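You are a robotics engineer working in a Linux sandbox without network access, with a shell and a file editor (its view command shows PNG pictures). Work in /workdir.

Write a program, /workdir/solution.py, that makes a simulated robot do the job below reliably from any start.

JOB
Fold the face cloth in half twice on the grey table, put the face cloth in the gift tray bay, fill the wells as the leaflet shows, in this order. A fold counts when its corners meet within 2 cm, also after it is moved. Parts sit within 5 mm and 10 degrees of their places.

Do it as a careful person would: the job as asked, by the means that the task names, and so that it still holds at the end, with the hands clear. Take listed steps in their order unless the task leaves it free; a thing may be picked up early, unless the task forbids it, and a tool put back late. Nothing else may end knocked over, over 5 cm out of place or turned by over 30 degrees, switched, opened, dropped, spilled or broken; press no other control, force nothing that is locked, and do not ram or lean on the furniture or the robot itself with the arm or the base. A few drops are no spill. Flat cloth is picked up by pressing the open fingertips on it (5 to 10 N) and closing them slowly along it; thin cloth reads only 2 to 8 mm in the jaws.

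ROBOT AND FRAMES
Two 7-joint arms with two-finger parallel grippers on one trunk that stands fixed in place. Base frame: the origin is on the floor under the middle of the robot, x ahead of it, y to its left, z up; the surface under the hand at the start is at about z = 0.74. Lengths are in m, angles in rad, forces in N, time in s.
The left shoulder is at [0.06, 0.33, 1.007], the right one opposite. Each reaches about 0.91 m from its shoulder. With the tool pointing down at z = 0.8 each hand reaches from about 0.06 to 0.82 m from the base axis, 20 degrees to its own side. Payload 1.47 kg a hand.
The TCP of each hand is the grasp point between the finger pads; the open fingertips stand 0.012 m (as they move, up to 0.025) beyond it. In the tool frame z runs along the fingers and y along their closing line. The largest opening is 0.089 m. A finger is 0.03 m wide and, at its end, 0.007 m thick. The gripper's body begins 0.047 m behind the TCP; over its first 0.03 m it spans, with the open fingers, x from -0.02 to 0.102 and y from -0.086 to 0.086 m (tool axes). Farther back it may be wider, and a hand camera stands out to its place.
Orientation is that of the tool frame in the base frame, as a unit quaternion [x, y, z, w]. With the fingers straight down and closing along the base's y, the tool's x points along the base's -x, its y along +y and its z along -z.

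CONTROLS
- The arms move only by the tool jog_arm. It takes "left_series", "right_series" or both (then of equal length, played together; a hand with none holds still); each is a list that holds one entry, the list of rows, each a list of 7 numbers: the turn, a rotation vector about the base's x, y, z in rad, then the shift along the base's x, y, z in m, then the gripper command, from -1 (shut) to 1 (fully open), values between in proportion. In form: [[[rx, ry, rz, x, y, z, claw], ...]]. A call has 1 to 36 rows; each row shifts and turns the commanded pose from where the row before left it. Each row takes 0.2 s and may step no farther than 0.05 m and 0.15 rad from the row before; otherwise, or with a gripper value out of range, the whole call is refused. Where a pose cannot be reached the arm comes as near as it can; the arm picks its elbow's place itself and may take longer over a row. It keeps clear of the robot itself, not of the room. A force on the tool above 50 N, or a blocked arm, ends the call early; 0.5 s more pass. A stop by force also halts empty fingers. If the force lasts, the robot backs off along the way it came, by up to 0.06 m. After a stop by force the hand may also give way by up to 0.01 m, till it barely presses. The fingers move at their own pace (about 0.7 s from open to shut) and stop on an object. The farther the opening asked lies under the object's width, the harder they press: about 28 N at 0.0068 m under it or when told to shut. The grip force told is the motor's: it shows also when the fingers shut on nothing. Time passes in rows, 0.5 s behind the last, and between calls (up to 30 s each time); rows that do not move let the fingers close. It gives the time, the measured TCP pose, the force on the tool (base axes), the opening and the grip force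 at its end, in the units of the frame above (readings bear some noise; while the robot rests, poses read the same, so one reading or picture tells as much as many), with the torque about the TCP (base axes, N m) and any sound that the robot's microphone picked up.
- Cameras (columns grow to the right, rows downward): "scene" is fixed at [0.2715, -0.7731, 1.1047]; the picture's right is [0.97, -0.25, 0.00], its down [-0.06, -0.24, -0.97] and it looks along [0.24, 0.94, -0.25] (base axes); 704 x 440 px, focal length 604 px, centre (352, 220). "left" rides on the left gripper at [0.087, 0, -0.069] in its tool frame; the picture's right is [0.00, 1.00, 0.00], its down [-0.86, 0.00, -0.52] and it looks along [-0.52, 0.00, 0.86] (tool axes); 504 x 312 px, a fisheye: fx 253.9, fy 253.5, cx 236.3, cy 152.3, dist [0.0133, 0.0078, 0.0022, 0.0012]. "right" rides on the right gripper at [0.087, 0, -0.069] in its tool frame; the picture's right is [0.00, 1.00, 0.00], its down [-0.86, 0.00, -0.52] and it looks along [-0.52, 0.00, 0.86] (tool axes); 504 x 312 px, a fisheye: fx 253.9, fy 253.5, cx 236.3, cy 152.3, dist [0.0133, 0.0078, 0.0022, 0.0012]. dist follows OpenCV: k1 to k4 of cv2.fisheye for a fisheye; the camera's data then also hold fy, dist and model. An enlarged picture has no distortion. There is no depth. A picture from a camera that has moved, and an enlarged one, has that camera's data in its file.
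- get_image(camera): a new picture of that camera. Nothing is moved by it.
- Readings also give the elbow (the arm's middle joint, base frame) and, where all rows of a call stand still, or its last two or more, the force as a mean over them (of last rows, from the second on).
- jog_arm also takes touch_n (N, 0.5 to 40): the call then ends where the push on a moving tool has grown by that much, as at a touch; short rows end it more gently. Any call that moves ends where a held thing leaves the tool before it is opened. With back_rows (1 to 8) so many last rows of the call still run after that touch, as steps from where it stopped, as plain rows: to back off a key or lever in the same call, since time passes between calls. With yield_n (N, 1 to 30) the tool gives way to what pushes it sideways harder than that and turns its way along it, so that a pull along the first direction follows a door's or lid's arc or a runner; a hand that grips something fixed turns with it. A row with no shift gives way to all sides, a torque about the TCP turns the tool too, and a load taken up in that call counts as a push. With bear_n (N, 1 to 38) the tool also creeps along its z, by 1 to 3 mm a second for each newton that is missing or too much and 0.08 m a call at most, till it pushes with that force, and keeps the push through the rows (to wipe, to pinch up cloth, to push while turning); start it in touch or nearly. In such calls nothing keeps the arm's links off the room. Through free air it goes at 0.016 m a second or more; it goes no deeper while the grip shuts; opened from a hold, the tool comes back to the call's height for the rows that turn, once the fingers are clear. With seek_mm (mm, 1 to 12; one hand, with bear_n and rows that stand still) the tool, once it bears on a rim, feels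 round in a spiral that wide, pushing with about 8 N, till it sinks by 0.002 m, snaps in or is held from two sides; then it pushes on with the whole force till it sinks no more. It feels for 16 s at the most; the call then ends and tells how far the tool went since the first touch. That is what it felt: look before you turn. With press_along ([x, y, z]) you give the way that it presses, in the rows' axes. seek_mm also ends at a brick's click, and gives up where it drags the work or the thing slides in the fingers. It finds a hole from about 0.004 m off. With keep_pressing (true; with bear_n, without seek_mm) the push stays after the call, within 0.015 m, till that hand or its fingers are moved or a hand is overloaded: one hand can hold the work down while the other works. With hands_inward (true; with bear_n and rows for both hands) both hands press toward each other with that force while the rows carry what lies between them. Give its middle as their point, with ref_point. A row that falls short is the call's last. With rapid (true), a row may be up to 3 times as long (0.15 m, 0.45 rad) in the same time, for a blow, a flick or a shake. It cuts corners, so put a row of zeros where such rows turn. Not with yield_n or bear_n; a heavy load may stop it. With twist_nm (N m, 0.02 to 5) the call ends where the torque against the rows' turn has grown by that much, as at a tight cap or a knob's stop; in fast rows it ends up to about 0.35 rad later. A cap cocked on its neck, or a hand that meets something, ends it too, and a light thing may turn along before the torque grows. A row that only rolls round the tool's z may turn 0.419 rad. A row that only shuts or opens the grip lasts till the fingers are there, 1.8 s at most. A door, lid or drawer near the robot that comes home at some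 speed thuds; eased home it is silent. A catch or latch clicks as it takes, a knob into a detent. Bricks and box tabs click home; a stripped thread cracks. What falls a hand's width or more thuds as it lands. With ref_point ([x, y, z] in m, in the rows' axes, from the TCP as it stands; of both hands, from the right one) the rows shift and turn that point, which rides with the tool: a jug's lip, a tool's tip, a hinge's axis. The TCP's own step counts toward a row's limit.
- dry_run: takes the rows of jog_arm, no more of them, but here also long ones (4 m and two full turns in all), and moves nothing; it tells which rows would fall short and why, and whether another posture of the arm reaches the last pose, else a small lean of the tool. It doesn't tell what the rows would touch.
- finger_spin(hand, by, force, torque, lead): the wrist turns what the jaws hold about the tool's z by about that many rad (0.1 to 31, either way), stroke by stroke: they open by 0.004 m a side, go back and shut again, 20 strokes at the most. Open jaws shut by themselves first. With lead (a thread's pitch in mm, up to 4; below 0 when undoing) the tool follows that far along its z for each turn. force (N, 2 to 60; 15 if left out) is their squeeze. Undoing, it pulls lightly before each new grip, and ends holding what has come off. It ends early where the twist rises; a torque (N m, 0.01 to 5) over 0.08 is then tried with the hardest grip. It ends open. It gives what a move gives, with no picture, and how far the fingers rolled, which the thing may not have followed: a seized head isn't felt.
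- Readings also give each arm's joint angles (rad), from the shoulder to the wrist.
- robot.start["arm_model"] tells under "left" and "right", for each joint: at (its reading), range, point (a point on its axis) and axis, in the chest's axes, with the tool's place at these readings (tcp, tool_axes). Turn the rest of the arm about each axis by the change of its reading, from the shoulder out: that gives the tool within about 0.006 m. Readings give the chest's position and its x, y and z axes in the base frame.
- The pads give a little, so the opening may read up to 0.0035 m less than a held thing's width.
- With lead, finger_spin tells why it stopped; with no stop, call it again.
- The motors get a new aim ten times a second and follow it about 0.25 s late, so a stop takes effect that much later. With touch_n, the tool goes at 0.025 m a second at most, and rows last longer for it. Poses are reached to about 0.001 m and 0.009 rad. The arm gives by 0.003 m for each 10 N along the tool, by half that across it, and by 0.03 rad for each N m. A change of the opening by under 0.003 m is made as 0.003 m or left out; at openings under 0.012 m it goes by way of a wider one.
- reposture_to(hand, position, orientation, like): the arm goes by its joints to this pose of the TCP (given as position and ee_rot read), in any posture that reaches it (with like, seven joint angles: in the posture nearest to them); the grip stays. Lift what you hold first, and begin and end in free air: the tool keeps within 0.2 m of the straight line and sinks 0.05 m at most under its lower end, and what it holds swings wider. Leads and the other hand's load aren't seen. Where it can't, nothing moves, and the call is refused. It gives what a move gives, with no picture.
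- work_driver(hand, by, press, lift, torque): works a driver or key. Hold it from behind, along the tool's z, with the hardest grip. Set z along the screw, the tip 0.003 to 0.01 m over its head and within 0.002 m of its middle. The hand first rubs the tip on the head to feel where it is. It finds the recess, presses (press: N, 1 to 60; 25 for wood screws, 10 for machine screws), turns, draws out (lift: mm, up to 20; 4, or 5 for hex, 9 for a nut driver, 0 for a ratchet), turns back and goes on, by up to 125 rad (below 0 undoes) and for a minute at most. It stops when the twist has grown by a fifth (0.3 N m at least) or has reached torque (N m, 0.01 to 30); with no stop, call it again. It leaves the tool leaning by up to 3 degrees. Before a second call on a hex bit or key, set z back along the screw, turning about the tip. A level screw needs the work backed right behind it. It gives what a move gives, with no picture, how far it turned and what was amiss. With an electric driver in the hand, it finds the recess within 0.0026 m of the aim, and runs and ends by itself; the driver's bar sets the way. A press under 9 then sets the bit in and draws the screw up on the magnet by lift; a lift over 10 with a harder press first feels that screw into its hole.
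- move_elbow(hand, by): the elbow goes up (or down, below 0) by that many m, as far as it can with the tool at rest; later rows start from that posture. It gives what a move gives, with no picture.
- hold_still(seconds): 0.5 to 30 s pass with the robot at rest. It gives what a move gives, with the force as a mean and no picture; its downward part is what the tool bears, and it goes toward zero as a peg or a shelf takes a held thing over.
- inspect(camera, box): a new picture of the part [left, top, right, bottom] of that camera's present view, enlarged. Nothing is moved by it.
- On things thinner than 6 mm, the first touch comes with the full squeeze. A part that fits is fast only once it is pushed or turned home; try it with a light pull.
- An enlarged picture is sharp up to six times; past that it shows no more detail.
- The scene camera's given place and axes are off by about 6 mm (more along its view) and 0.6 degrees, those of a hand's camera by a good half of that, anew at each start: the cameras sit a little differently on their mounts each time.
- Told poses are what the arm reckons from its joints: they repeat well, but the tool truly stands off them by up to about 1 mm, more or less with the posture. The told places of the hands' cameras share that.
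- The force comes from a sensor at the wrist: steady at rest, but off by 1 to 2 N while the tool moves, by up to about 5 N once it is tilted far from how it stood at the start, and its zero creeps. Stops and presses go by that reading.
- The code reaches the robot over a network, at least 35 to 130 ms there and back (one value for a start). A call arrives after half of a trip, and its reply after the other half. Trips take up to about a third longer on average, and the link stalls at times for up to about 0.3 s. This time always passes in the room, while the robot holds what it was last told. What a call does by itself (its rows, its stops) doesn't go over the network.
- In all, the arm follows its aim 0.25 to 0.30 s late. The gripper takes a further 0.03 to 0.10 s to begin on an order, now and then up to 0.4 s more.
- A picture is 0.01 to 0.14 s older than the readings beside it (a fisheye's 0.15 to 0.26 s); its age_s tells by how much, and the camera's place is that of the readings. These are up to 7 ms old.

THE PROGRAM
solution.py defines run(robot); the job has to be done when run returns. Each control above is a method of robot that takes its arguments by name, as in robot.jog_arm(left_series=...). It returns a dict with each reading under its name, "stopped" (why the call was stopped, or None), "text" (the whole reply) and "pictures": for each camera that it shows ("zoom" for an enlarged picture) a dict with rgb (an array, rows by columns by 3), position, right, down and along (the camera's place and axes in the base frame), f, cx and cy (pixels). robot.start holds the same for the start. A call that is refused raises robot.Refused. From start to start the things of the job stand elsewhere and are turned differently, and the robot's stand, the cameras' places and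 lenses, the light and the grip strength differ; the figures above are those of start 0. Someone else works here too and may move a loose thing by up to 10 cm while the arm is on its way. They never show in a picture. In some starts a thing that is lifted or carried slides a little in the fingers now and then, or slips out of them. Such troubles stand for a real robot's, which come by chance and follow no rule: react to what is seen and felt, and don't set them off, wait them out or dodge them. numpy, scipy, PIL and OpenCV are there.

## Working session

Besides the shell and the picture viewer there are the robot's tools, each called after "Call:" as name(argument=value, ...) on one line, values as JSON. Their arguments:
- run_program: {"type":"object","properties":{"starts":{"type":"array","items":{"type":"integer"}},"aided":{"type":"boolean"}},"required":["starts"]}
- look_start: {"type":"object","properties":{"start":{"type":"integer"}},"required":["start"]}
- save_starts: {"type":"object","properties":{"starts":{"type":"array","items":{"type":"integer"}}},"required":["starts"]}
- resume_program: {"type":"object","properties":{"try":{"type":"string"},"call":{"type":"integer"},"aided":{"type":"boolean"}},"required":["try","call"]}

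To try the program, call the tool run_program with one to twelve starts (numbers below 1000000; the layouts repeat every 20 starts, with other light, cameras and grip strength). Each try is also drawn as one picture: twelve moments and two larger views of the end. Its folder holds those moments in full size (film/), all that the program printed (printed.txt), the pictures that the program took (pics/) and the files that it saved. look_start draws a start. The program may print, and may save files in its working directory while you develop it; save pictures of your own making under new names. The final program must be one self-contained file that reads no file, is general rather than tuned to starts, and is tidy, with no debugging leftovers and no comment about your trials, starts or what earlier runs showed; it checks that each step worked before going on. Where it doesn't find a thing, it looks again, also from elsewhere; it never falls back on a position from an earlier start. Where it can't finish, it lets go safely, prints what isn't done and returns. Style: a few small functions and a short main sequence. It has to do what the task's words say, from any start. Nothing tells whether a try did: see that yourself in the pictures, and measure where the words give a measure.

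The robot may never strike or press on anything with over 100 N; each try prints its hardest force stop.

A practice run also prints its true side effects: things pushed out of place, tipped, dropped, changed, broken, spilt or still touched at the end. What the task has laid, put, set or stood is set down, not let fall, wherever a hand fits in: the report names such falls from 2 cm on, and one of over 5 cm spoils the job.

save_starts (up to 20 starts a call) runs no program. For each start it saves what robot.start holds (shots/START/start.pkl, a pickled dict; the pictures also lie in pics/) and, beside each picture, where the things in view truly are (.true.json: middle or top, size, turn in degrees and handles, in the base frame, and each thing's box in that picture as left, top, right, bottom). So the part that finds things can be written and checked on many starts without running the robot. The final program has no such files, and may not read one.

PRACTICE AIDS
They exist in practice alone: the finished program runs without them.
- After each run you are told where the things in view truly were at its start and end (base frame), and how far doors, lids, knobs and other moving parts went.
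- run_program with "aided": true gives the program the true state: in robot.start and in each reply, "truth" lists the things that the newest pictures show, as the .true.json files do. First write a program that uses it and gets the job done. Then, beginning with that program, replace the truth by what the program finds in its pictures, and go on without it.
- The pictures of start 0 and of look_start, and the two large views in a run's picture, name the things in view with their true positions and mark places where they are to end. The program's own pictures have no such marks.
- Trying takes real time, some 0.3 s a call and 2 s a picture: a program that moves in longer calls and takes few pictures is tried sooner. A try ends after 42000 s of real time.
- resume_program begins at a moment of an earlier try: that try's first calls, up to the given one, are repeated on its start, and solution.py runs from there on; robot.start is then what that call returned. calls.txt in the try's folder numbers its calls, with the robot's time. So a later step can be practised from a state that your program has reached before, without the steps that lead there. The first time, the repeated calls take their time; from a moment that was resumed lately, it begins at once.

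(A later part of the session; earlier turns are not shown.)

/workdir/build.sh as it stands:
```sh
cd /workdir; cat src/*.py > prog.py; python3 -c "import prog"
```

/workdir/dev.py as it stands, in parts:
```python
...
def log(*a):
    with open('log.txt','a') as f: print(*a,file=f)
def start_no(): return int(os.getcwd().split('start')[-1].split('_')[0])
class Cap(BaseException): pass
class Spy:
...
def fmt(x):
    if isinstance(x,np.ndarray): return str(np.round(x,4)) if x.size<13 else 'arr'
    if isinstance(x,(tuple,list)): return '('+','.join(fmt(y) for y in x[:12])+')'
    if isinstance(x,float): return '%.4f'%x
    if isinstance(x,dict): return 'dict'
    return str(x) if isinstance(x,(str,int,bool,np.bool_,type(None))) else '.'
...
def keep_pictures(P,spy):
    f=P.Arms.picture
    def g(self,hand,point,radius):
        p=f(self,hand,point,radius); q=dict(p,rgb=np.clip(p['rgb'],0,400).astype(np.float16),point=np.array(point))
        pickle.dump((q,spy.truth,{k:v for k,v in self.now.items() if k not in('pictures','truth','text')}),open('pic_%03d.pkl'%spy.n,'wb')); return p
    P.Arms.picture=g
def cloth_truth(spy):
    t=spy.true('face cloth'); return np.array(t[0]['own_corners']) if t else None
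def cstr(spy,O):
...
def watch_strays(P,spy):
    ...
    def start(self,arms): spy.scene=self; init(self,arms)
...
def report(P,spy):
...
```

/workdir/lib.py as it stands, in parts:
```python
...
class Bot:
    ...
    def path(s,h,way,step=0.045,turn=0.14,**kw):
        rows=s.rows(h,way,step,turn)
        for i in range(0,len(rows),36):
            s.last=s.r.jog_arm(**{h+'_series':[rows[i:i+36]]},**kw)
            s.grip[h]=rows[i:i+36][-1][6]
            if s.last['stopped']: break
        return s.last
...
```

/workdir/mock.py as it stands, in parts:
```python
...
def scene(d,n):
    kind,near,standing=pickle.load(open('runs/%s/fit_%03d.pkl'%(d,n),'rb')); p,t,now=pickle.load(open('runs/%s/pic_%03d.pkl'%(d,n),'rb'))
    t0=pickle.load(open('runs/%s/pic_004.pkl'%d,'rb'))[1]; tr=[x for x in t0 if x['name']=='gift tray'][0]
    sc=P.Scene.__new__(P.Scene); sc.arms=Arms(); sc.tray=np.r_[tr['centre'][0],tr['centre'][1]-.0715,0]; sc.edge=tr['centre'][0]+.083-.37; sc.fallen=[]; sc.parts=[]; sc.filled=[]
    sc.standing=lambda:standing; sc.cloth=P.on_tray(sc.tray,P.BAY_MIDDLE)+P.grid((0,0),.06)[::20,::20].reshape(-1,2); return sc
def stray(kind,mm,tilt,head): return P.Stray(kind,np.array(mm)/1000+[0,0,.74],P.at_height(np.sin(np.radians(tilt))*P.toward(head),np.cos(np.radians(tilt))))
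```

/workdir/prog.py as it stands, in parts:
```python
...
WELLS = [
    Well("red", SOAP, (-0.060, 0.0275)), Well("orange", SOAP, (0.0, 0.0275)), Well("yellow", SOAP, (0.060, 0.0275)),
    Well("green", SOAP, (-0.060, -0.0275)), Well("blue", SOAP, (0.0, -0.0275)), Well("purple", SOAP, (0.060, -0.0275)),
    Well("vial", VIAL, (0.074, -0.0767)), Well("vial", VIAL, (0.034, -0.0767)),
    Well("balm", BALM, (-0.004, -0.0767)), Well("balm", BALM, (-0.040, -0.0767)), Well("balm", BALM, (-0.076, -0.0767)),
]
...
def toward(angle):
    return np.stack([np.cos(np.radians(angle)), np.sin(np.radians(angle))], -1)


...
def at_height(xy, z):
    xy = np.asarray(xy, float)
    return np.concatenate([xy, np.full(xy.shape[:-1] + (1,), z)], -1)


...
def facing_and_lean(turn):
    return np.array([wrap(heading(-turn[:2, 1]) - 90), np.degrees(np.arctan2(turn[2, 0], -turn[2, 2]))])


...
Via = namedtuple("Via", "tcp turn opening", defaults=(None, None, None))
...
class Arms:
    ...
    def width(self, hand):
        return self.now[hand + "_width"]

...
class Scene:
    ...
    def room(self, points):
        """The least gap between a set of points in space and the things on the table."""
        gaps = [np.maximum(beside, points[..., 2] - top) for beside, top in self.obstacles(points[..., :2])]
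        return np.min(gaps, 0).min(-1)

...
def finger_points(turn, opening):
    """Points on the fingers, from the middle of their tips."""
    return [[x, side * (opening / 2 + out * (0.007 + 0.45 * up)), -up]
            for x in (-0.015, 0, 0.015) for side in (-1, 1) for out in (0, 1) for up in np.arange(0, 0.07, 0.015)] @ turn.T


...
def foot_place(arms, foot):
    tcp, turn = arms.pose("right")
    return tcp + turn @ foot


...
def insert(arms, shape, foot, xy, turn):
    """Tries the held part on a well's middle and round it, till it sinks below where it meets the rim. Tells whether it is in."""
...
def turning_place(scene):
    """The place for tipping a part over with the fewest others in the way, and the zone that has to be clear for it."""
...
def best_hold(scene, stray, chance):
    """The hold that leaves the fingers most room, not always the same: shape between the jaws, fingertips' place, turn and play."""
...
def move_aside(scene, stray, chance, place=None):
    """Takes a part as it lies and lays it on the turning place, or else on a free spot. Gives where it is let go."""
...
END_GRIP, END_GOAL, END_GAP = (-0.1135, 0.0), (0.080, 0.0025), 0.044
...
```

```bash
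cd /workdir; cat src/z_main.py; cat mock.py; cat t87.py; cat dev.py
```

```text
# ---------------------------------------------------------------- the job

PATIENCE = 2400  # s; after that no more is spent on mishaps


def let_go_safely(arms):
    """Lowers what the hands hold till it rests, opens them and lifts them clear."""
    for hand in SHOULDER:
        if arms.asked[hand] == 0:
            arms.move({hand: [Via(at_height(arms.pose(hand)[0][:2], TABLE + 0.035))]}, touch_n=3)
            release(arms, [hand], max(0.04, arms.width(hand) + 0.01))
    for hand in SHOULDER:
        tcp, _ = arms.pose(hand)
        arms.move({hand: [Via(at_height(tcp[:2], max(tcp[2], TABLE + 0.2)))]})
    for hand, rest in REST.items():
        arms.move({hand: [arms.halfway(hand, rest), rest]})
        if not arms.arrived(hand, rest):
            with suppress(Trouble):
                arms.reposture(hand, rest)


def attempt(arms, step, *arguments):
    """Runs a step. If it runs into trouble of any kind, says so, lets go safely and gives None."""
    try:
        return step(*arguments)
    except Exception as trouble:
        print(f"{step.__name__}: {trouble}")
        let_go_safely(arms)
        return None


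def fill_wells(scene):
    """Fills the wells in the leaflet's order, tidying up after each mishap, and checks them all at the end."""
    failures = dict.fromkeys(WELLS, 0)
    for _ in range(3):
        for well in WELLS:
            while well not in scene.filled and failures[well] < 5 and not attempt(scene.arms, fill, scene, well):
                failures[well] += 1
                if scene.arms.now["time"] < PATIENCE:
                    attempt(scene.arms, tidy_up, scene)
        attempt(scene.arms, scene.note_wells)
        if len(scene.filled) == len(WELLS):
            return


def run(robot):
    arms = Arms(robot)
    scene = attempt(arms, Scene, arms) or attempt(arms, Scene, arms)
    if scene is None:
        return print("Not done: nothing was begun, as the table could not be surveyed.")
    if not any(attempt(arms, cloth_into_bay, scene) for _ in range(2)):
        print("Not done: the face cloth does not lie folded in the bay.")
    fill_wells(scene)
    for well in WELLS:
        if well not in scene.filled:
            print(f"Not done: a well lacks its part ({well.kind}).")
    let_go_safely(arms)
import pickle,numpy as np,prog as P
np.set_printoptions(suppress=True,precision=4,linewidth=200)
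class Arms:
    def __init__(s): s.tcp=np.array([.5,-.2,.95]); s.turn=P.tool(0); s.w=.088; s.asked={'right':.088}; s.now={'stopped':None,'time':0}; s.ways=[]; s.held=.02
    def pose(s,h): return s.tcp,s.turn
    def width(s,h): return s.w
    def arrived(s,*a): return True
    def move(s,ways,**k):
        for v in ways['right']:
            if v.tcp is not None: s.tcp=np.array(v.tcp)
            if v.turn is not None: s.turn=v.turn
            if v.opening is not None: s.w=v.opening or s.held
        s.ways.append(ways['right']); return False
    def travel(s,right): s.move({'right':[right]})
def scene(d,n):
    kind,near,standing=pickle.load(open('runs/%s/fit_%03d.pkl'%(d,n),'rb')); p,t,now=pickle.load(open('runs/%s/pic_%03d.pkl'%(d,n),'rb'))
    t0=pickle.load(open('runs/%s/pic_004.pkl'%d,'rb'))[1]; tr=[x for x in t0 if x['name']=='gift tray'][0]
    sc=P.Scene.__new__(P.Scene); sc.arms=Arms(); sc.tray=np.r_[tr['centre'][0],tr['centre'][1]-.0715,0]; sc.edge=tr['centre'][0]+.083-.37; sc.fallen=[]; sc.parts=[]; sc.filled=[]
    sc.standing=lambda:standing; sc.cloth=P.on_tray(sc.tray,P.BAY_MIDDLE)+P.grid((0,0),.06)[::20,::20].reshape(-1,2); return sc
def stray(kind,mm,tilt,head): return P.Stray(kind,np.array(mm)/1000+[0,0,.74],P.at_height(np.sin(np.radians(tilt))*P.toward(head),np.cos(np.radians(tilt))))
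from mock import *
import re,glob,time,sys
sys.path.insert(0,'/workdir')
for d in sorted(glob.glob('runs/050_*')):
    L=open(d+'/log.txt').read().split('\n'); seen=0
    for i,l in enumerate(L):
        m=re.match(r'(\d+)-(\d+) t=\d+ sight_stray \S+ (\w+) at \[(.*?)\] tilt (\d+) head (\S+)',l)
        if m and any(' move_aside' in x for x in L[i+1:i+6]) and any(' grip ' in x for x in L[i+1:i+3]) and 'sight_stray' not in L[i+1] and seen<(5 if d[-3:] not in('315','309') else 1+2*(d[-3:]=='309')):
            seen+=1; sc=scene(d[5:],int(m[2])); s=stray(m[3],list(map(int,m[4].split())),int(m[5]),int(m[6])); t=time.time()
            b,tips,turn,play=P.best_hold(sc,s,np.random.default_rng(1)); g=[x for x in L[i+1:i+3] if ' grip ' in x][0]
            print(d[-3:],m[2],m[3],m[4],'tilt',m[5],'h',m[6],'->','ENDS' if b.width>.05 else 'side','sh %.0f'%(P.dist(tips[:2],s.middle[:2])*1000),P.facing_and_lean(turn).round(),play,'| was',g.split('grip')[1],'%.1fs'%(time.time()-t))
for ex in (.289,.339,.439):
  for y in (.537,.58):
    c=np.array([ex+.033-.075,y+.07,.75]); turn=P.tool(90,-22); cam=c-.17*P.tool(90,-62)[:,2]; v=P.Via(cam-turn@[.087,0,-.069],turn); print(ex,y,v.tcp,P.in_reach('left',v.tcp,turn,.012))
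"""logging wrappers for development"""
import os,time,pickle,functools,numpy as np
np.set_printoptions(suppress=True,linewidth=200,precision=4)
def log(*a):
    with open('log.txt','a') as f: print(*a,file=f)
def start_no(): return int(os.getcwd().split('start')[-1].split('_')[0])
class Cap(BaseException): pass
class Spy:
    def __init__(s,r): s._r=r; s.start=r.start; s.Refused=r.Refused; s.t=0; s.n=0; s.truth=r.start.get('truth'); s.known={}; s.shots=[]; s.cap=1200
    def true(s,name): return [t for t in s.truth or [] if name in t['name']]
    def __getattr__(s,n):
        def f(**k):
            if s.t>s.cap: raise Cap()
            t=time.time(); r=getattr(s._r,n)(**k); s.t=r.get('time',s.t); s.n+=1
            if 'truth' in r and r['pictures']: s.truth=r['truth']
            keep=[l for l in r['text'].split('\n') if not any(x in l for x in('chest','elbow','joint','torque','ee_rot')) or 'reach' in l or 'stop' in l]
            with open('texts.txt','a') as g: print(s.n,n,'real %.1f'%(time.time()-t),{a:(len(b[0]) if 'series' in a else b) for a,b in k.items()},' | '.join(keep),file=g)
            for l in r['text'].split('\n'):
                if 'out of reach' in l: log('   !!',s.n,l[:170])
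            return r
        return f
def fmt(x):
    if isinstance(x,np.ndarray): return str(np.round(x,4)) if x.size<13 else 'arr'
    if isinstance(x,(tuple,list)): return '('+','.join(fmt(y) for y in x[:12])+')'
    if isinstance(x,float): return '%.4f'%x
    if isinstance(x,dict): return 'dict'
    return str(x) if isinstance(x,(str,int,bool,np.bool_,type(None))) else '.'
def trace(P,spy,names,args=True):
    for n in names.split():
        def w(f,n=n):
            @functools.wraps(f)
            def g(*a,**k):
                r=f(*a,**k); log('%d t=%.1f'%(spy.n,spy.t),n,fmt([x for x in a if fmt(x) not in('.','dict')]) if args else '','->',fmt(r)); return r
            return g
        setattr(P,n,w(getattr(P,n)))
def keep_pictures(P,spy):
    f=P.Arms.picture
    def g(self,hand,point,radius):
        p=f(self,hand,point,radius); q=dict(p,rgb=np.clip(p['rgb'],0,400).astype(np.float16),point=np.array(point))
        pickle.dump((q,spy.truth,{k:v for k,v in self.now.items() if k not in('pictures','truth','text')}),open('pic_%03d.pkl'%spy.n,'wb')); return p
    P.Arms.picture=g
def cloth_truth(spy):
    t=spy.true('face cloth'); return np.array(t[0]['own_corners']) if t else None
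def cstr(spy,O):
    c=cloth_truth(spy)
    if c is None: return 'none'
    c=np.rint((c-[*O,.74])*1000).astype(int); t=spy.true('face cloth')[0]
    d=c[:,None]-c[None]; sp=np.linalg.norm(d[...,:2],axis=2).max()
    if sp<90:
        m=np.rint(c[:,:2].mean(0)).astype(int)
        return 'at %d,%d: '%tuple(m)+' '.join('%d,%d,%d'%tuple(q-[*m,0]) for q in c)+' SPREAD %d/%d open %.2f top %d'%(sp,np.linalg.norm(d,axis=2).max(),t['lies_open'],(t['top_z']-.74)*1000)
    return ' '.join('%d,%d,%d'%tuple(q) for q in c)+' open %.2f top %d'%(t['lies_open'],(t['top_z']-.74)*1000)
def watch_cloth(P,spy):
    """truth of the corners at each picture, and a scene picture after each move with cloth in a hand"""
    import cv2
    O=np.array([t for t in spy.start['truth'] if t['name']=='grey table'][0]['top'][:2]); spy.O=O; spy.on=False; spy.both=False
    f=P.Arms.picture
    def g(self,hand,point,radius):
        p=f(self,hand,point,radius)
        if spy.on: log('   pic',spy.n,hand,cstr(spy,O))
        return p
    P.Arms.picture=g
    m=P.Arms.move
    def h(self,ways,*a,**k):
        r=m(self,ways,*a,**k)
        if spy.on and any(self.asked[x]==0 for x in ways) and (len(ways)==1 or spy.both):
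            w=' '.join('%s w%.1f tip%s'%(x[0],self.width(x)*1000,np.rint((self.pose(x)[0]+self.pose(x)[1][:,2]*.0245-[*O,.74])*1000).astype(int)) for x in ways)
            zoom(P,spy,self.pose(list(ways)[0])[0])
            log('   mv',spy.n,'t%.1f'%spy.t,w,'|',cstr(spy,O),'STOP' if r else '')
        return r
    P.Arms.move=h
def watch_parts(P,spy):
    """true place of the held part against the program's idea, just before it goes in"""
    f=P.insert
    def g(arms,shape,foot,xy,turn):
        spy.get_image(camera='right'); b=P.foot_place(arms,foot)
        c=[t for t in spy.truth if any(k in t['name'] for k in('guest','vial','balm'))]
        if c:
            t=min(c,key=lambda t:np.linalg.norm(np.array(t['centre'])-b-[0,0,.02]))
            held='%s w%.1f %s tilt %d'%(kind_of(t['name']),arms.width('right')*1000,np.round((np.array(t['centre'])-[0,0,t['size'][2]/2]-b)*1000,1),t['tilt'])
        else: held='?'
        if spy.miss: xy=xy+spy.miss(); held+=' MISS'
        t0=spy.t; r=f(arms,shape,foot,xy,turn); log('   %d'%spy.n,held,'insert %s took %.1f foot z %.1f'%(r,spy.t-t0,(P.foot_place(arms,foot)[2]-.744)*1000)); return r
    spy.miss=None
    P.insert=g

def zoom(P,spy,p,half=0.13):
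    import cv2
    c=spy.start['pictures']['scene']; c=dict(c,axes=P.camera_axes(c),position=np.array(c['position']))
    p=np.array([p[0],p[1],(p[2]+.74)/2]); uv=P.pixels(c,p); h=c['f']*half/np.linalg.norm(p-c['position'])
    H,W=c['rgb'].shape[:2]; box=np.clip([uv[0]-h,uv[1]-.75*h,uv[0]+h,uv[1]+.75*h],0,[W,H,W,H])
    try: im=spy.inspect(camera='scene',box=[int(v) for v in box])['pictures']['zoom']['rgb']
    except Exception: im=spy.get_image(camera='scene')['pictures']['scene']['rgb']
    cv2.imwrite('sc_%03d.jpg'%spy.n,im[:,:,::-1])

def kind_of(n): return 'vial' if 'vial' in n else 'balm' if 'balm' in n else n.split()[0] if 'guest' in n else None
def nearest(spy,kind,xy):
    c=[t for t in spy.truth or [] if kind_of(t['name'])==kind]
    return min(c,key=lambda t:np.linalg.norm(np.array(t['centre'][:2])-xy[:2])) if c else None
def sstr(P,spy,s):
    if s is None: return 'None'
    t=nearest(spy,s.kind,s.middle)
    out='%s at %s tilt %d head %d'%(s.kind,np.rint((s.middle-[0,0,.74])*1000).astype(int),np.degrees(np.arccos(np.clip(s.axis[2],-1,1))),P.heading(s.axis))
    return out+(' | true tilt %d yaw %d err %s'%(t['tilt'],t['yaw'],np.rint((s.middle-t['centre'])*1000).astype(int)) if t else ' | no truth')
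def watch_strays(P,spy):
    def wrap(n,show):
        f=getattr(P,n)
        @functools.wraps(f)
        def g(*a,**k):
            n0=spy.n; r=f(*a,**k); log('%d-%d t=%.0f %s'%(n0,spy.n,spy.t,n),show(r,*a)); return r
        setattr(P,n,g)
    def fit(r,sc,kind,near):
        pickle.dump((kind,near,sc.standing()),open('fit_%03d.pkl'%spy.n,'wb')); return '%.2f '%r[1]+sstr(P,spy,r[0])
    wrap('sight_stray',fit)
    wrap('settled',lambda r,*a:sstr(P,spy,r))
    wrap('move_aside',lambda r,sc,s,c,*pl:'%s %s'%(fmt(r),'TURN' if pl else 'free'))
    wrap('grip',lambda r,arms,*a:'%s w%.1f %s'%(fmt(r),arms.width('right')*1000,P.facing_and_lean(arms.pose('right')[1]).round()))
    wrap('tip_over',lambda r,sc,s,f:'facing %d'%f)
    wrap('set_down',lambda r,sc,k,*a:'%s %s %s'%(k,r,fmt(sc.parts[-1].at) if r else ''))
    wrap('tidy_up',lambda r,sc:'filled %d missing %s'%(len(sc.filled),sc.missing()))
    wrap('fill',lambda r,sc,w:'%s %s'%(w.kind,r))
    fo=P.follow
    def follow(scene,shape,foot,way):
        t0=spy.t; r=fo(scene,shape,foot,way); arms=scene.arms; b=P.foot_place(arms,foot)
        if not r:
            log('LOST',spy.n,'h%d'%(shape.height*1000),'after %.1f of %d rows'%(spy.t-t0,len(way)),'at',np.rint((b-[*spy.O,.74])*1000).astype(int),'w%.1f'%(arms.width('right')*1000),str(arms.now['stopped'])[:70])
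            spy.hold_still(seconds=1); spy.get_image(camera='right')
        elif spy.held: spy.get_image(camera='right')
        c=[t for t in spy.truth or [] if kind_of(t['name']) and abs(t['size'][2]-shape.height)<.001]
        if c and (spy.held or not r):
            t=min(c,key=lambda t:np.linalg.norm(np.array(t['centre'])-b-[0,0,shape.height/2])); e=(np.array(t['centre'])-[0,0,shape.height/2]-b)*1000
            if not r or abs(e).max()>2.5 or t['tilt']>2: log('   part',kind_of(t['name']),np.rint(e).astype(int),'tilt',t['tilt'])
        return r
    P.follow=follow; spy.held=False
    P.print=lambda *a:log('PRINT',spy.n,*a)
    init=P.Scene.__init__
    def start(self,arms): spy.scene=self; init(self,arms)
    P.Scene.__init__=start
    f=P.Scene.note_wells
    def note_wells(self):
        b=set(self.filled); f(self); a=set(self.filled); spy.scene=self
        if a!=b: log('%d note_wells lost %s gained %s'%(spy.n,[w.kind for w in b-a],[w.kind for w in a-b]))
    P.Scene.note_wells=note_wells
    r=P.Arms.reposture
    def rp(self,hand,via): log('REPOSTURE',spy.n,hand); r(self,hand,via)
    P.Arms.reposture=rp
def report(P,spy):
    spy.cap=1e9; spy.scene.note_tray()
    tr=[t for t in spy.truth or [] if t['name']=='gift tray']
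    if not tr: return log('no tray in view')
    a=tr[0]['yaw']-90; a=(a+90)%180-90; tray=np.r_[np.array(tr[0]['centre'][:2])-.0715*P.toward(a+90),a]; out=[]
    for w in P.WELLS:
        xy=P.on_tray(tray,w.at); t=nearest(spy,w.kind,xy)
        out.append('%s %s'%(w.kind[:3],'?' if t is None else '%d/%d/%d'%(P.dist(t['centre'][:2],xy)*1000,t['foot_top_z'][0]*1000-744,t['tilt'])+('/y%d'%((t['yaw']-a+15)%30-15) if w.shape is P.SOAP else '')))
    log('END t=%.0f'%spy.t,' '.join(out))
def induce(P,spy,s,soaps=2,tall=3):
    """practice only: let some parts fall on their way"""
    rng=np.random.default_rng(s); todo=set([*rng.choice(6,soaps,False),*6+rng.choice(5,tall,False)]); fill,follow=P.fill,P.follow; on=[False]
    @functools.wraps(fill)
    def f(scene,well):
        i=P.WELLS.index(well); on[0]=i in todo; todo.discard(i)
        try: return fill(scene,well)
        finally: on[0]=False
    def g(scene,shape,foot,way):
        if not on[0]: return follow(scene,shape,foot,way)
        on[0]=False; k=int(rng.integers(2,len(way)+1)); gap=shape.width+.014
        if k>=len(way)-1: way=way+[way[-1]._replace(tcp=way[-1].tcp+P.at_height(rng.normal(0,.005,2),0)),P.Via(),P.Via(opening=gap),P.Via()]
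        else: way=way[:k]+[way[k]._replace(opening=gap),way[k+1]]
        scene.arms.move({'right':way},step=.03); scene.lost=P.foot_place(scene.arms,foot)[:2]; log('DROP',spy.n,k,fmt(P.foot_place(scene.arms,foot))); return False
    P.fill,P.follow=f,g
def resumed(P,spy):
    """Arms for a resumed try"""
    st=dict(spy.hold_still(seconds=.5)); st['pictures']={h:spy.get_image(camera=h)['pictures'][h] for h in('left','right','scene')}; spy.start=st
    return P.Arms(spy)
```

```bash
cd /workdir; cat > t88.py <<'EOF'
from mock import *
import time
sc=scene('050_start315',295); s=stray('vial',[573,-225,12],90,-178)
for k in range(4):
    b,tips,turn,play=P.best_hold(sc,s,np.random.default_rng(k)); print('ENDS' if b.width>.05 else 'side',b.width,tips,P.facing_and_lean(turn),play, sc.room(tips+P.finger_points(turn,b.width)),sc.room(tips+P.finger_points(turn,b.width+play)))
sc.note_tray=lambda:None
sc.arms.held=b.width
place,zone=P.turning_place(sc)
t=time.time(); print(P.move_aside(sc,s,np.random.default_rng(0),place),place,time.time()-t)
for w in sc.arms.ways:
    print('--'); 
    for v in w: print(None if v.tcp is None else np.round(v.tcp,3), None if v.turn is None else P.facing_and_lean(v.turn).round(), v.opening)
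print(sc.tray)
EOF
python3 t88.py
```

```text
ENDS 0.068 [ 0.5733 -0.235   0.7365] [92.  0.] 0.018 0.006101023294618257 0.00578692782429574
ENDS 0.068 [ 0.5733 -0.235   0.7365] [92.  0.] 0.018 0.006101023294618257 0.00578692782429574
ENDS 0.068 [ 0.5733 -0.235   0.7365] [92.  0.] 0.018 0.006101023294618257 0.00578692782429574
ENDS 0.068 [ 0.5733 -0.235   0.7365] [92.  0.] 0.018 0.006101023294618257 0.00578692782429574
[ 0.447  -0.1785] [ 0.447  -0.1785] 0.055414438247680664
--
[ 0.573 -0.235  0.88 ] [92.  0.] 0.08600000000000001
--
[ 0.573 -0.235  0.84 ] [92.  0.] None
None None None
--
[ 0.573 -0.235  0.755] [92.  0.] None
--
None None 0.0
None None None
--
[ 0.573 -0.235  0.775] None None
[ 0.573 -0.235  0.808] [92.  0.] None
[ 0.558 -0.243  0.808] [85.  0.] None
[ 0.546 -0.244  0.798] [78.  0.] None
[ 0.534 -0.242  0.784] [71.  0.] None
[ 0.523 -0.238  0.784] [64.  0.] None
[ 0.512 -0.234  0.784] [57.  0.] None
[ 0.502 -0.228  0.784] [50.  0.] None
[ 0.492 -0.222  0.784] [42.  0.] None
[ 0.482 -0.216  0.784] [35.  0.] None
[ 0.473 -0.208  0.784] [28.  0.] None
[ 0.464 -0.201  0.784] [21.  0.] None
[ 0.455 -0.194  0.784] [14.  0.] None
[ 0.446 -0.186  0.784] [7. 0.] None
[ 0.437 -0.178  0.784] [0. 0.] None
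None None None
--
[ 0.437 -0.178  0.743] [0. 0.] None
--
None None 0.07500000000000001
None None None
[ 0.437 -0.178  0.86 ] None None
[ 0.626  -0.1085  0.    ]
```

```bash
cd /workdir; cat src/e_parts.py; cat t83.py
```

```text
# ---------------------------------------------------------------- moving the parts

def finger_points(turn, opening):
    """Points on the fingers, from the middle of their tips."""
    return [[x, side * (opening / 2 + out * (0.007 + 0.45 * up)), -up]
            for x in (-0.015, 0, 0.015) for side in (-1, 1) for out in (0, 1) for up in np.arange(0, 0.07, 0.015)] @ turn.T


def grip_point(shape, turn):
    """Where the fingertips take a part, from its foot: by its top, clear of the foam, and a soap by their lower corner."""
    slope = turn[2, 0]
    ahead = min(0.03 * slope, 0.009) if shape is SOAP else 0.006 * slope
    return at_height(ahead * unit(turn[:2, 0]), max(shape.height - 0.0135, FOAM - FLOOR + MM + 0.015 * slope))


def load_points(shape, turn):
    """Points on the fingers and on the rim of their part as low as it can slide in them, from the middle of its foot."""
    tips = grip_point(shape, turn)
    return np.r_[tips + finger_points(turn, shape.width), rims(shape.width / 2, 0)[:12] + (tips[2] - shape.height) * UP]


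def best_facing(scene, part, lean, opening):
    """The facing that reaches a part and leaves the fingers most room beside the other things; square to a soap's lobes."""
    def merit(facing):
        turn, shape = tool(facing, lean), SHAPES[part.kind]
        room = scene.room(at_height(part.at, TABLE) + grip_point(shape, turn) + finger_points(turn, opening))
        reached = in_reach("right", tips_at(part.at, TABLE + shape.height + 0.01, turn), turn)
        off_lobe = 0 if part.lobe is None else abs((facing - part.lobe + 15) % 30 - 15)
        return reached + 2 * min(room, 0.004) + min(room, 0.012) - 3e-5 * abs(facing) - 6e-4 * off_lobe
    return max(range(-70, 121, 5), key=merit)


def lobe_heading(picture, at):
    edge = border(picture, at, TABLE + SOAP.height, SOAP.width / 2 - 0.7 * MM)
    return None if edge is None else heading(np.clip(edge - np.median(edge), -0.7 * MM, 0.7 * MM) @ toward(12 * RAYS)) / 12


def top_near(picture, kind, near):
    """Where a picture from straight above shows the top of an upright part, close to a place; or None."""
    xy = grid(near, 0.045)
    if SHAPES[kind] is SOAP:
        seen = peaks(roundness([picture], xy, TABLE + SOAP.height, SOAP.top), xy, 0.3)
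    else:
        seen = [part.at for part in find_parts([picture], xy, 0.3) if part.kind == kind]
    return next((at for at in seen if dist(at, near) < 0.012), None)


def sight_part(scene, part, facing):
    """A part as it stands exactly, seen from straight above; None if it is not there."""
    shape = SHAPES[part.kind]
    top = TABLE + shape.height
    picture = scene.arms.look("right", at_height(part.at, top), facing, CLOSE, 0.06)
    at = top_near(picture, part.kind, part.at)
    if at is None:
        return None
    exact = circle(picture, at, top - 0.012 * (shape is VIAL), shape.width / 2 - 0.7 * MM * (shape is SOAP))
    at = at if exact is None else exact
    return Part(part.kind, at, lobe_heading(picture, at) if shape is SOAP else None)


def holds(arms, shape):
    return 0.55 * shape.width < arms.width("right") < shape.width + 0.004


def pick(scene, part, lean):
    """Takes a part with the right hand. Gives the place of its foot in the tool frame, or None."""
    arms, shape = scene.arms, SHAPES[part.kind]
    opening = arms.asked["right"] = shape.width + 0.014
    scene.parts = [p for p in scene.parts if p is not part]
    part = sight_part(scene, part, best_facing(scene, part, lean, opening))
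    if part is None:
        return None
    at, turn = part.at, tool(best_facing(scene, part, lean, opening), lean)
    grasp = at_height(at, TABLE) + grip_point(shape, turn) - turn[:, 2] * tip_length(shape.width)
    above = Via(at_height(grasp[:2], TABLE + 0.125), turn)
    arms.travel(right=above)
    arms.move({"right": [Via(grasp + 0.024 * UP), Via()]})
    if not arms.move({"right": [Via(grasp, turn)]}, touch_n=4):
        arms.move({"right": [Via(grasp, turn, 0.0), Via()]})
        if holds(arms, shape):
            tcp, turn = arms.pose("right")
            return (at_height(at, TABLE) - tcp) @ turn * [1, 0, 1]
    arms.move({"right": [Via(opening=opening), above]})
    scene.lost = at
    return None


def foot_at(foot, xy, z, turn):
    return Via(at_height(xy, z) - turn @ foot, turn)


def foot_place(arms, foot):
    tcp, turn = arms.pose("right")
    return tcp + turn @ foot


def low_route(scene, points, start, end):
    """The lowest way for a load past all else, off the cloth and the brink; `points` are on the load and the fingers, a set for each step."""
    share = np.linspace(0, 1, len(points))[:, None]
    routes = []
    for bend in np.arange(-0.1, 0.11, 0.02):
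        for skew in (0.6, 1, 1.7):
            line = start + share * (end - start) + bend * np.sin(np.pi * share ** skew) * toward(heading(end - start) + 90)
            tops = [np.where(beside < 0.008, top, TABLE) for beside, top in scene.obstacles(line[:, None] + points[..., :2])]
            z = maximum_filter1d((np.max(tops, 0) - points[..., 2]).max(1), 3) + 0.003
            risky = (line[1:-1, 0] < scene.edge + 0.05) | (scene.off_cloth(line[1:-1]) < 0.015)
            cost = dist(line[1:], line[:-1]) @ (z[1:] - TABLE + 0.02) + 0.0015 * risky.sum()
            routes.append((cost, np.c_[line, z]))
    return min(routes, key=lambda route: route[0])[1]


def follow(scene, shape, foot, way):
    """Moves the held part along a way. Tells whether it is still held; if not, notes where it was lost."""
    arms, end = scene.arms, way[-1]
    stopped = arms.move({"right": [*way, Via()]}, step=0.03)
    if not stopped and not arms.arrived("right", end):
        arms.travel(right=Via(end.tcp + 0.08 * UP, end.turn))
        stopped = arms.move({"right": [end, Via()]}, step=0.03)
    if stopped or not holds(arms, shape):
        print("A carried part slipped out or met something.")
        scene.lost = foot_place(arms, foot)[:2]
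        return False
    return True


def turns_to(arms, turn, count):
    return [tool(*angles) for angles in np.linspace(facing_and_lean(arms.pose("right")[1]), facing_and_lean(turn), count)]


def carry(scene, shape, foot, xy, turn):
    """Brings the held part low over xy, where a slip does least harm. Tells whether it is still held."""
    start = foot_place(scene.arms, foot)[:2]
    turns = turns_to(scene.arms, turn, 5 + int(dist(start, xy) / 0.022))
    route = low_route(scene, np.array([load_points(shape, t) for t in turns]), start, xy)
    return follow(scene, shape, foot, [foot_at(foot, place[:2], place[2], t) for place, t in zip([route[0], *route], [turns[0], *turns])])


def let_go(arms, shape):
    tcp, _ = arms.pose("right")
    arms.move({"right": [Via(opening=shape.width + 0.007), Via(), Via(at_height(tcp[:2], TABLE + 0.12))]})


def free_spot(scene, kind, near, lean, zone=None):
    """A roomy place for a part, out of a zone and not far from `near`; and the facing with which to set it down there."""
    xy = grid((scene.edge + 0.1, scene.tray[1] + 0.17), (0.065, 0.26))[::4, ::4].reshape(-1, 2)
    room = np.min([beside for beside, _ in scene.obstacles(xy)], 0)
    usable = (dist(xy, SHOULDER["right"][:2]) < 0.68 + 0.004 * lean) & (zone is None or zone(xy, SHAPES[kind]) > 0.006)
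    spot = xy[(usable + np.minimum(room, 0.045) - 0.03 * dist(xy, near)).argmax()]
    return spot, best_facing(scene, Part(kind, spot), lean, SHAPES[kind].width + 0.007)


def set_down(scene, kind, foot, zone=None):
    """Stands the held part on a free spot of the table. Tells whether it got there."""
    arms, shape = scene.arms, SHAPES[kind]
    lean = facing_and_lean(arms.pose("right")[1])[1]
    xy, facing = free_spot(scene, kind, foot_place(arms, foot)[:2], lean, zone)
    arrived = carry(scene, shape, foot, xy, tool(facing, lean))
    if arrived:
        arms.move({"right": [foot_at(foot, xy, TABLE - 0.006, tool(facing, lean))]}, touch_n=3)
        scene.parts.append(Part(kind, xy))
    let_go(arms, shape)
    return arrived


def in_way(scene, zone):
    """The parts within a zone. A zone is a function that tells how far out of it a shape stands at some places."""
    return [part for part in scene.parts if zone(part.at, SHAPES[part.kind]) < 0]


def clear_away(scene, zone):
    """Moves the parts out of a zone. Tells whether all went well."""
    for part in sorted(in_way(scene, zone), key=lambda part: part.at[1]):
        foot = pick(scene, part, max(10, least_lean("right", part.at, TABLE + 0.03, outward("right", part.at))))
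        if foot is None or not set_down(scene, part.kind, foot, zone):
            return False
    return True


def sight_well(scene, well, facing):
    """Where an empty well lies exactly, after bringing the tray's place up to date; None if it is not seen there."""
    picture = scene.arms.look("right", at_height(on_tray(scene.tray, well.at), FOAM), facing, CLOSE, 0.13)
    tray = find_tray(picture, scene.tray, 0.025, scene.filled)
    if tray is None:
        return None
    scene.tray = tray
    return circle(picture, on_tray(tray, well.at), *well_circle(well, False))


def lower(arms, foot, xy, turn):
    """Lowers the held part over a place on the tray till it rests. Gives the height of its foot."""
    over = foot_at(foot, xy, FOAM + 0.016, turn)
    arms.move({"right": [Via(at_height(arms.pose("right")[0][:2], over.tcp[2])), over, Via()]}, step=0.02)
    tcp, turn = arms.pose("right")
    over = tcp + at_height(xy - foot_place(arms, foot)[:2], -0.002)
    arms.move({"right": [Via(over, turn), Via(over - (FOAM + 0.016 - FLOOR) * UP)]}, touch_n=3)
    if foot_place(arms, foot)[2] > FLOOR + 0.004:
        arms.move({"right": [Via()] * 4}, bear_n=5, press_along=[0, 0, -1])
    return foot_place(arms, foot)[2]


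def insert(arms, shape, foot, xy, turn):
    """Tries the held part on a well's middle and round it, till it sinks below where it meets the rim. Tells whether it is in."""
    rim = FOAM
    for shift in (0, *0.003 * toward(np.array([0, 180, 60, 240, 120, 300])), 0):
        height = lower(arms, foot, xy + shift, turn)
        rim = max(rim, height)
        if height < rim - 0.007 or not holds(arms, shape):
            return holds(arms, shape)
    return False


def press_home(scene, well):
    """Presses on the part in a well with the shut fingertips. Tells whether its top is at the height of a seated one."""
    arms, xy, top = scene.arms, on_tray(scene.tray, well.at), FLOOR - TABLE + well.shape.height
    turn = reaching("right", xy, 0.1, scene.facing())
    above, seated = (fingers_at(xy, height, turn, 0.0) for height in (0.1, top))
    arms.travel(right=above)
    arms.move({"right": [Via(seated.tcp + 0.016 * UP), Via()]})
    arms.move({"right": [Via(seated.tcp - 0.008 * UP, turn)]}, touch_n=3)
    if arms.pose("right")[0][2] > seated.tcp[2] + 0.003:
        arms.move({"right": [Via()] * 4}, bear_n=8, press_along=[0, 0, -1])
    excess = arms.pose("right")[0][2] - seated.tcp[2]
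    arms.move({"right": [above]})
    arms.asked["right"] = well.shape.width + 0.014
    return -0.005 < excess < 0.003


def fill(scene, well):
    """One attempt to bring a part into its well. Tells whether it is in."""
    arms, facing = scene.arms, scene.facing()
    parts = [p for p in scene.parts if p.kind == well.kind]
    xy = sight_well(scene, well, facing) if parts else None
    if xy is None:
        return False
    part = min(parts, key=lambda p: dist(p.at, xy))
    lean = max(least_lean("right", xy, FLOOR + 0.03, facing),
               least_lean("right", part.at, TABLE + 0.03, outward("right", part.at)))
    foot = pick(scene, part, lean)
    if foot is None:
        return False
    scene.lost = xy
    arrived = carry(scene, well.shape, foot, xy, tool(facing, lean))
    inside = arrived and insert(arms, well.shape, foot, xy, tool(facing, lean))
    if arrived and not inside and holds(arms, well.shape):
        set_down(scene, well.kind, foot)
    else:
        let_go(arms, well.shape)
    if inside and press_home(scene, well):
        scene.filled.append(well)
    return well in scene.filled
import re,ast,numpy as np,glob,pickle
np.set_printoptions(suppress=True,precision=1,linewidth=200)
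rows=[]
for d in sorted(glob.glob('runs/050_*')):
    L=open(d+'/log.txt').read().split('\n'); st=[]
    for l in L:
        if l.startswith('LOOK') and '[[' in l:
            c=np.array(ast.literal_eval(l[l.index('[['):]))*1000; a=float(re.search(r'along (\S+)',l).group(1)); u=np.array([np.cos(np.radians(a)),np.sin(np.radians(a))])
            s=(c[:,:2]-c[0,:2])@u; x=(c[:,:2]-c[0,:2])@[u[1],-u[0]]; st.append((s,x,c[:,2]-740,float(re.search(r'len (\S+)',l).group(1)),a))
        if l.startswith('LAY'): roll=int(l.split()[2])
        if l.startswith('TAKE'): w=l.split()[-1]
    cu=[l.split()[1:4] for l in L if l.startswith('CU')]
    print(d[-3:],'roll',roll,w,' | '.join('%s L%.0f'%(s[1:],ln) for s,x,z,ln,a in st),'x',st[-1][1][1:],[c[2][0] for c in cu],'drops',sum(l.startswith('DROP') for l in L),'lost',sum(l.startswith('LOST') for l in L),L[-2])
    rows.append((d,roll,st,cu))
pickle.dump(rows,open('v/rows050.pkl','wb'))
```

```bash
cd /workdir; cp -r src src_051; cat > dev051.py <<'EOF'
import sys,time,functools
sys.path.insert(0,'/workdir')
import numpy as np, prog as P, dev
from dev import log
GOAL={315:.080,309:.085,300:.090,322:.080,323:.085,325:.090,326:.080,327:.085,328:.090,334:.080,336:.085,338:.085}
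def run(robot):
    t0=time.time(); s=dev.start_no(); spy=dev.Spy(robot); spy.cap=2400
    P.END_GOAL=(GOAL[s],P.END_GOAL[1]); log('GOAL',GOAL[s])
    dev.keep_pictures(P,spy); dev.watch_strays(P,spy)
    O=spy.O=np.array([t for t in spy.start['truth'] if t['name']=='grey table'][0]['top'][:2])
    mv=P.Arms.move
    def move(self,*a,**k):
        if time.time()-t0>3700 and spy.cap<1e8: raise dev.Cap()
        return mv(self,*a,**k)
    P.Arms.move=move
    lk=P.look_at_cloth
    def look(scene,*a):
        c=lk(scene,*a); log('LOOK',spy.n,'t%.0f'%spy.t,'real %.0f'%(time.time()-t0),'folds',c.folds,'ragged',c.ragged,'len %.1f w %.1f along %.1f'%(c.length*1000,c.width*1000,c.along),dev.cstr(spy,O),np.round(dev.cloth_truth(spy),4).tolist() if c.folds==2 and dev.cloth_truth(spy) is not None else ''); return c
    P.look_at_cloth=look
    take=P.take_open_side
    def take_open_side(scene,sq):
        r=take(scene,sq); log('TAKE',spy.n,r,'w%.1f'%(scene.arms.width('left')*1000)); return r
    P.take_open_side=take_open_side
    oh=P.overhang
    def overhang(arms,sq):
        m=oh(arms,sq); log('OVERHANG',spy.n,'%.1f'%(m*1000)); return m
    P.overhang=overhang
    lay=P.lay_in_bay
    P.lay_in_bay=lambda scene,roll:(log('LAY',spy.n,roll),lay(scene,roll))
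    rng=np.random.default_rng(s)
    todo=set([6+rng.integers(2),*6+rng.choice(5,4,False)]) if s<320 else set([6+rng.integers(2),6+rng.integers(5),rng.integers(11)])
    fill,follow=P.fill,P.follow; on=[False]
    @functools.wraps(fill)
    def f(scene,well):
        i=P.WELLS.index(well); on[0]=i in todo; todo.discard(i)
        try: return fill(scene,well)
        finally: on[0]=False
    def g(scene,shape,foot,way):
        if not on[0]: return follow(scene,shape,foot,way)
        on[0]=False; k=int(rng.integers(2 if rng.random()<.3 else int(.55*len(way)),len(way)+1)); gap=shape.width+.014
        if k>=len(way)-1: way=way+[way[-1]._replace(tcp=way[-1].tcp+P.at_height(.011*P.toward(rng.uniform(0,360)),0)),P.Via(opening=gap),P.Via()]
        else: way=way[:k]+[way[k]._replace(opening=gap),*way[k+1:k+3]]
        scene.arms.move({'right':way},step=.03); scene.lost=P.foot_place(scene.arms,foot)[:2]; log('DROP',spy.n,'t%.0f'%spy.t,k,dev.fmt(P.foot_place(scene.arms,foot))); return False
    P.fill,P.follow=f,g
    try: P.run(spy)
    except dev.Cap: log('CAP t=%.0f'%spy.t)
    spy.cap=1e9
    try: dev.report(P,spy)
    except Exception as e: log('report',e)
    log('REAL %.0f'%(time.time()-t0))
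EOF
sh build.sh; cp dev051.py solution.py; df -h /workdir | tail -1; du -sh runs
```

```text
/dev/vda        252G   18G   64G  22% /
17G	runs
```

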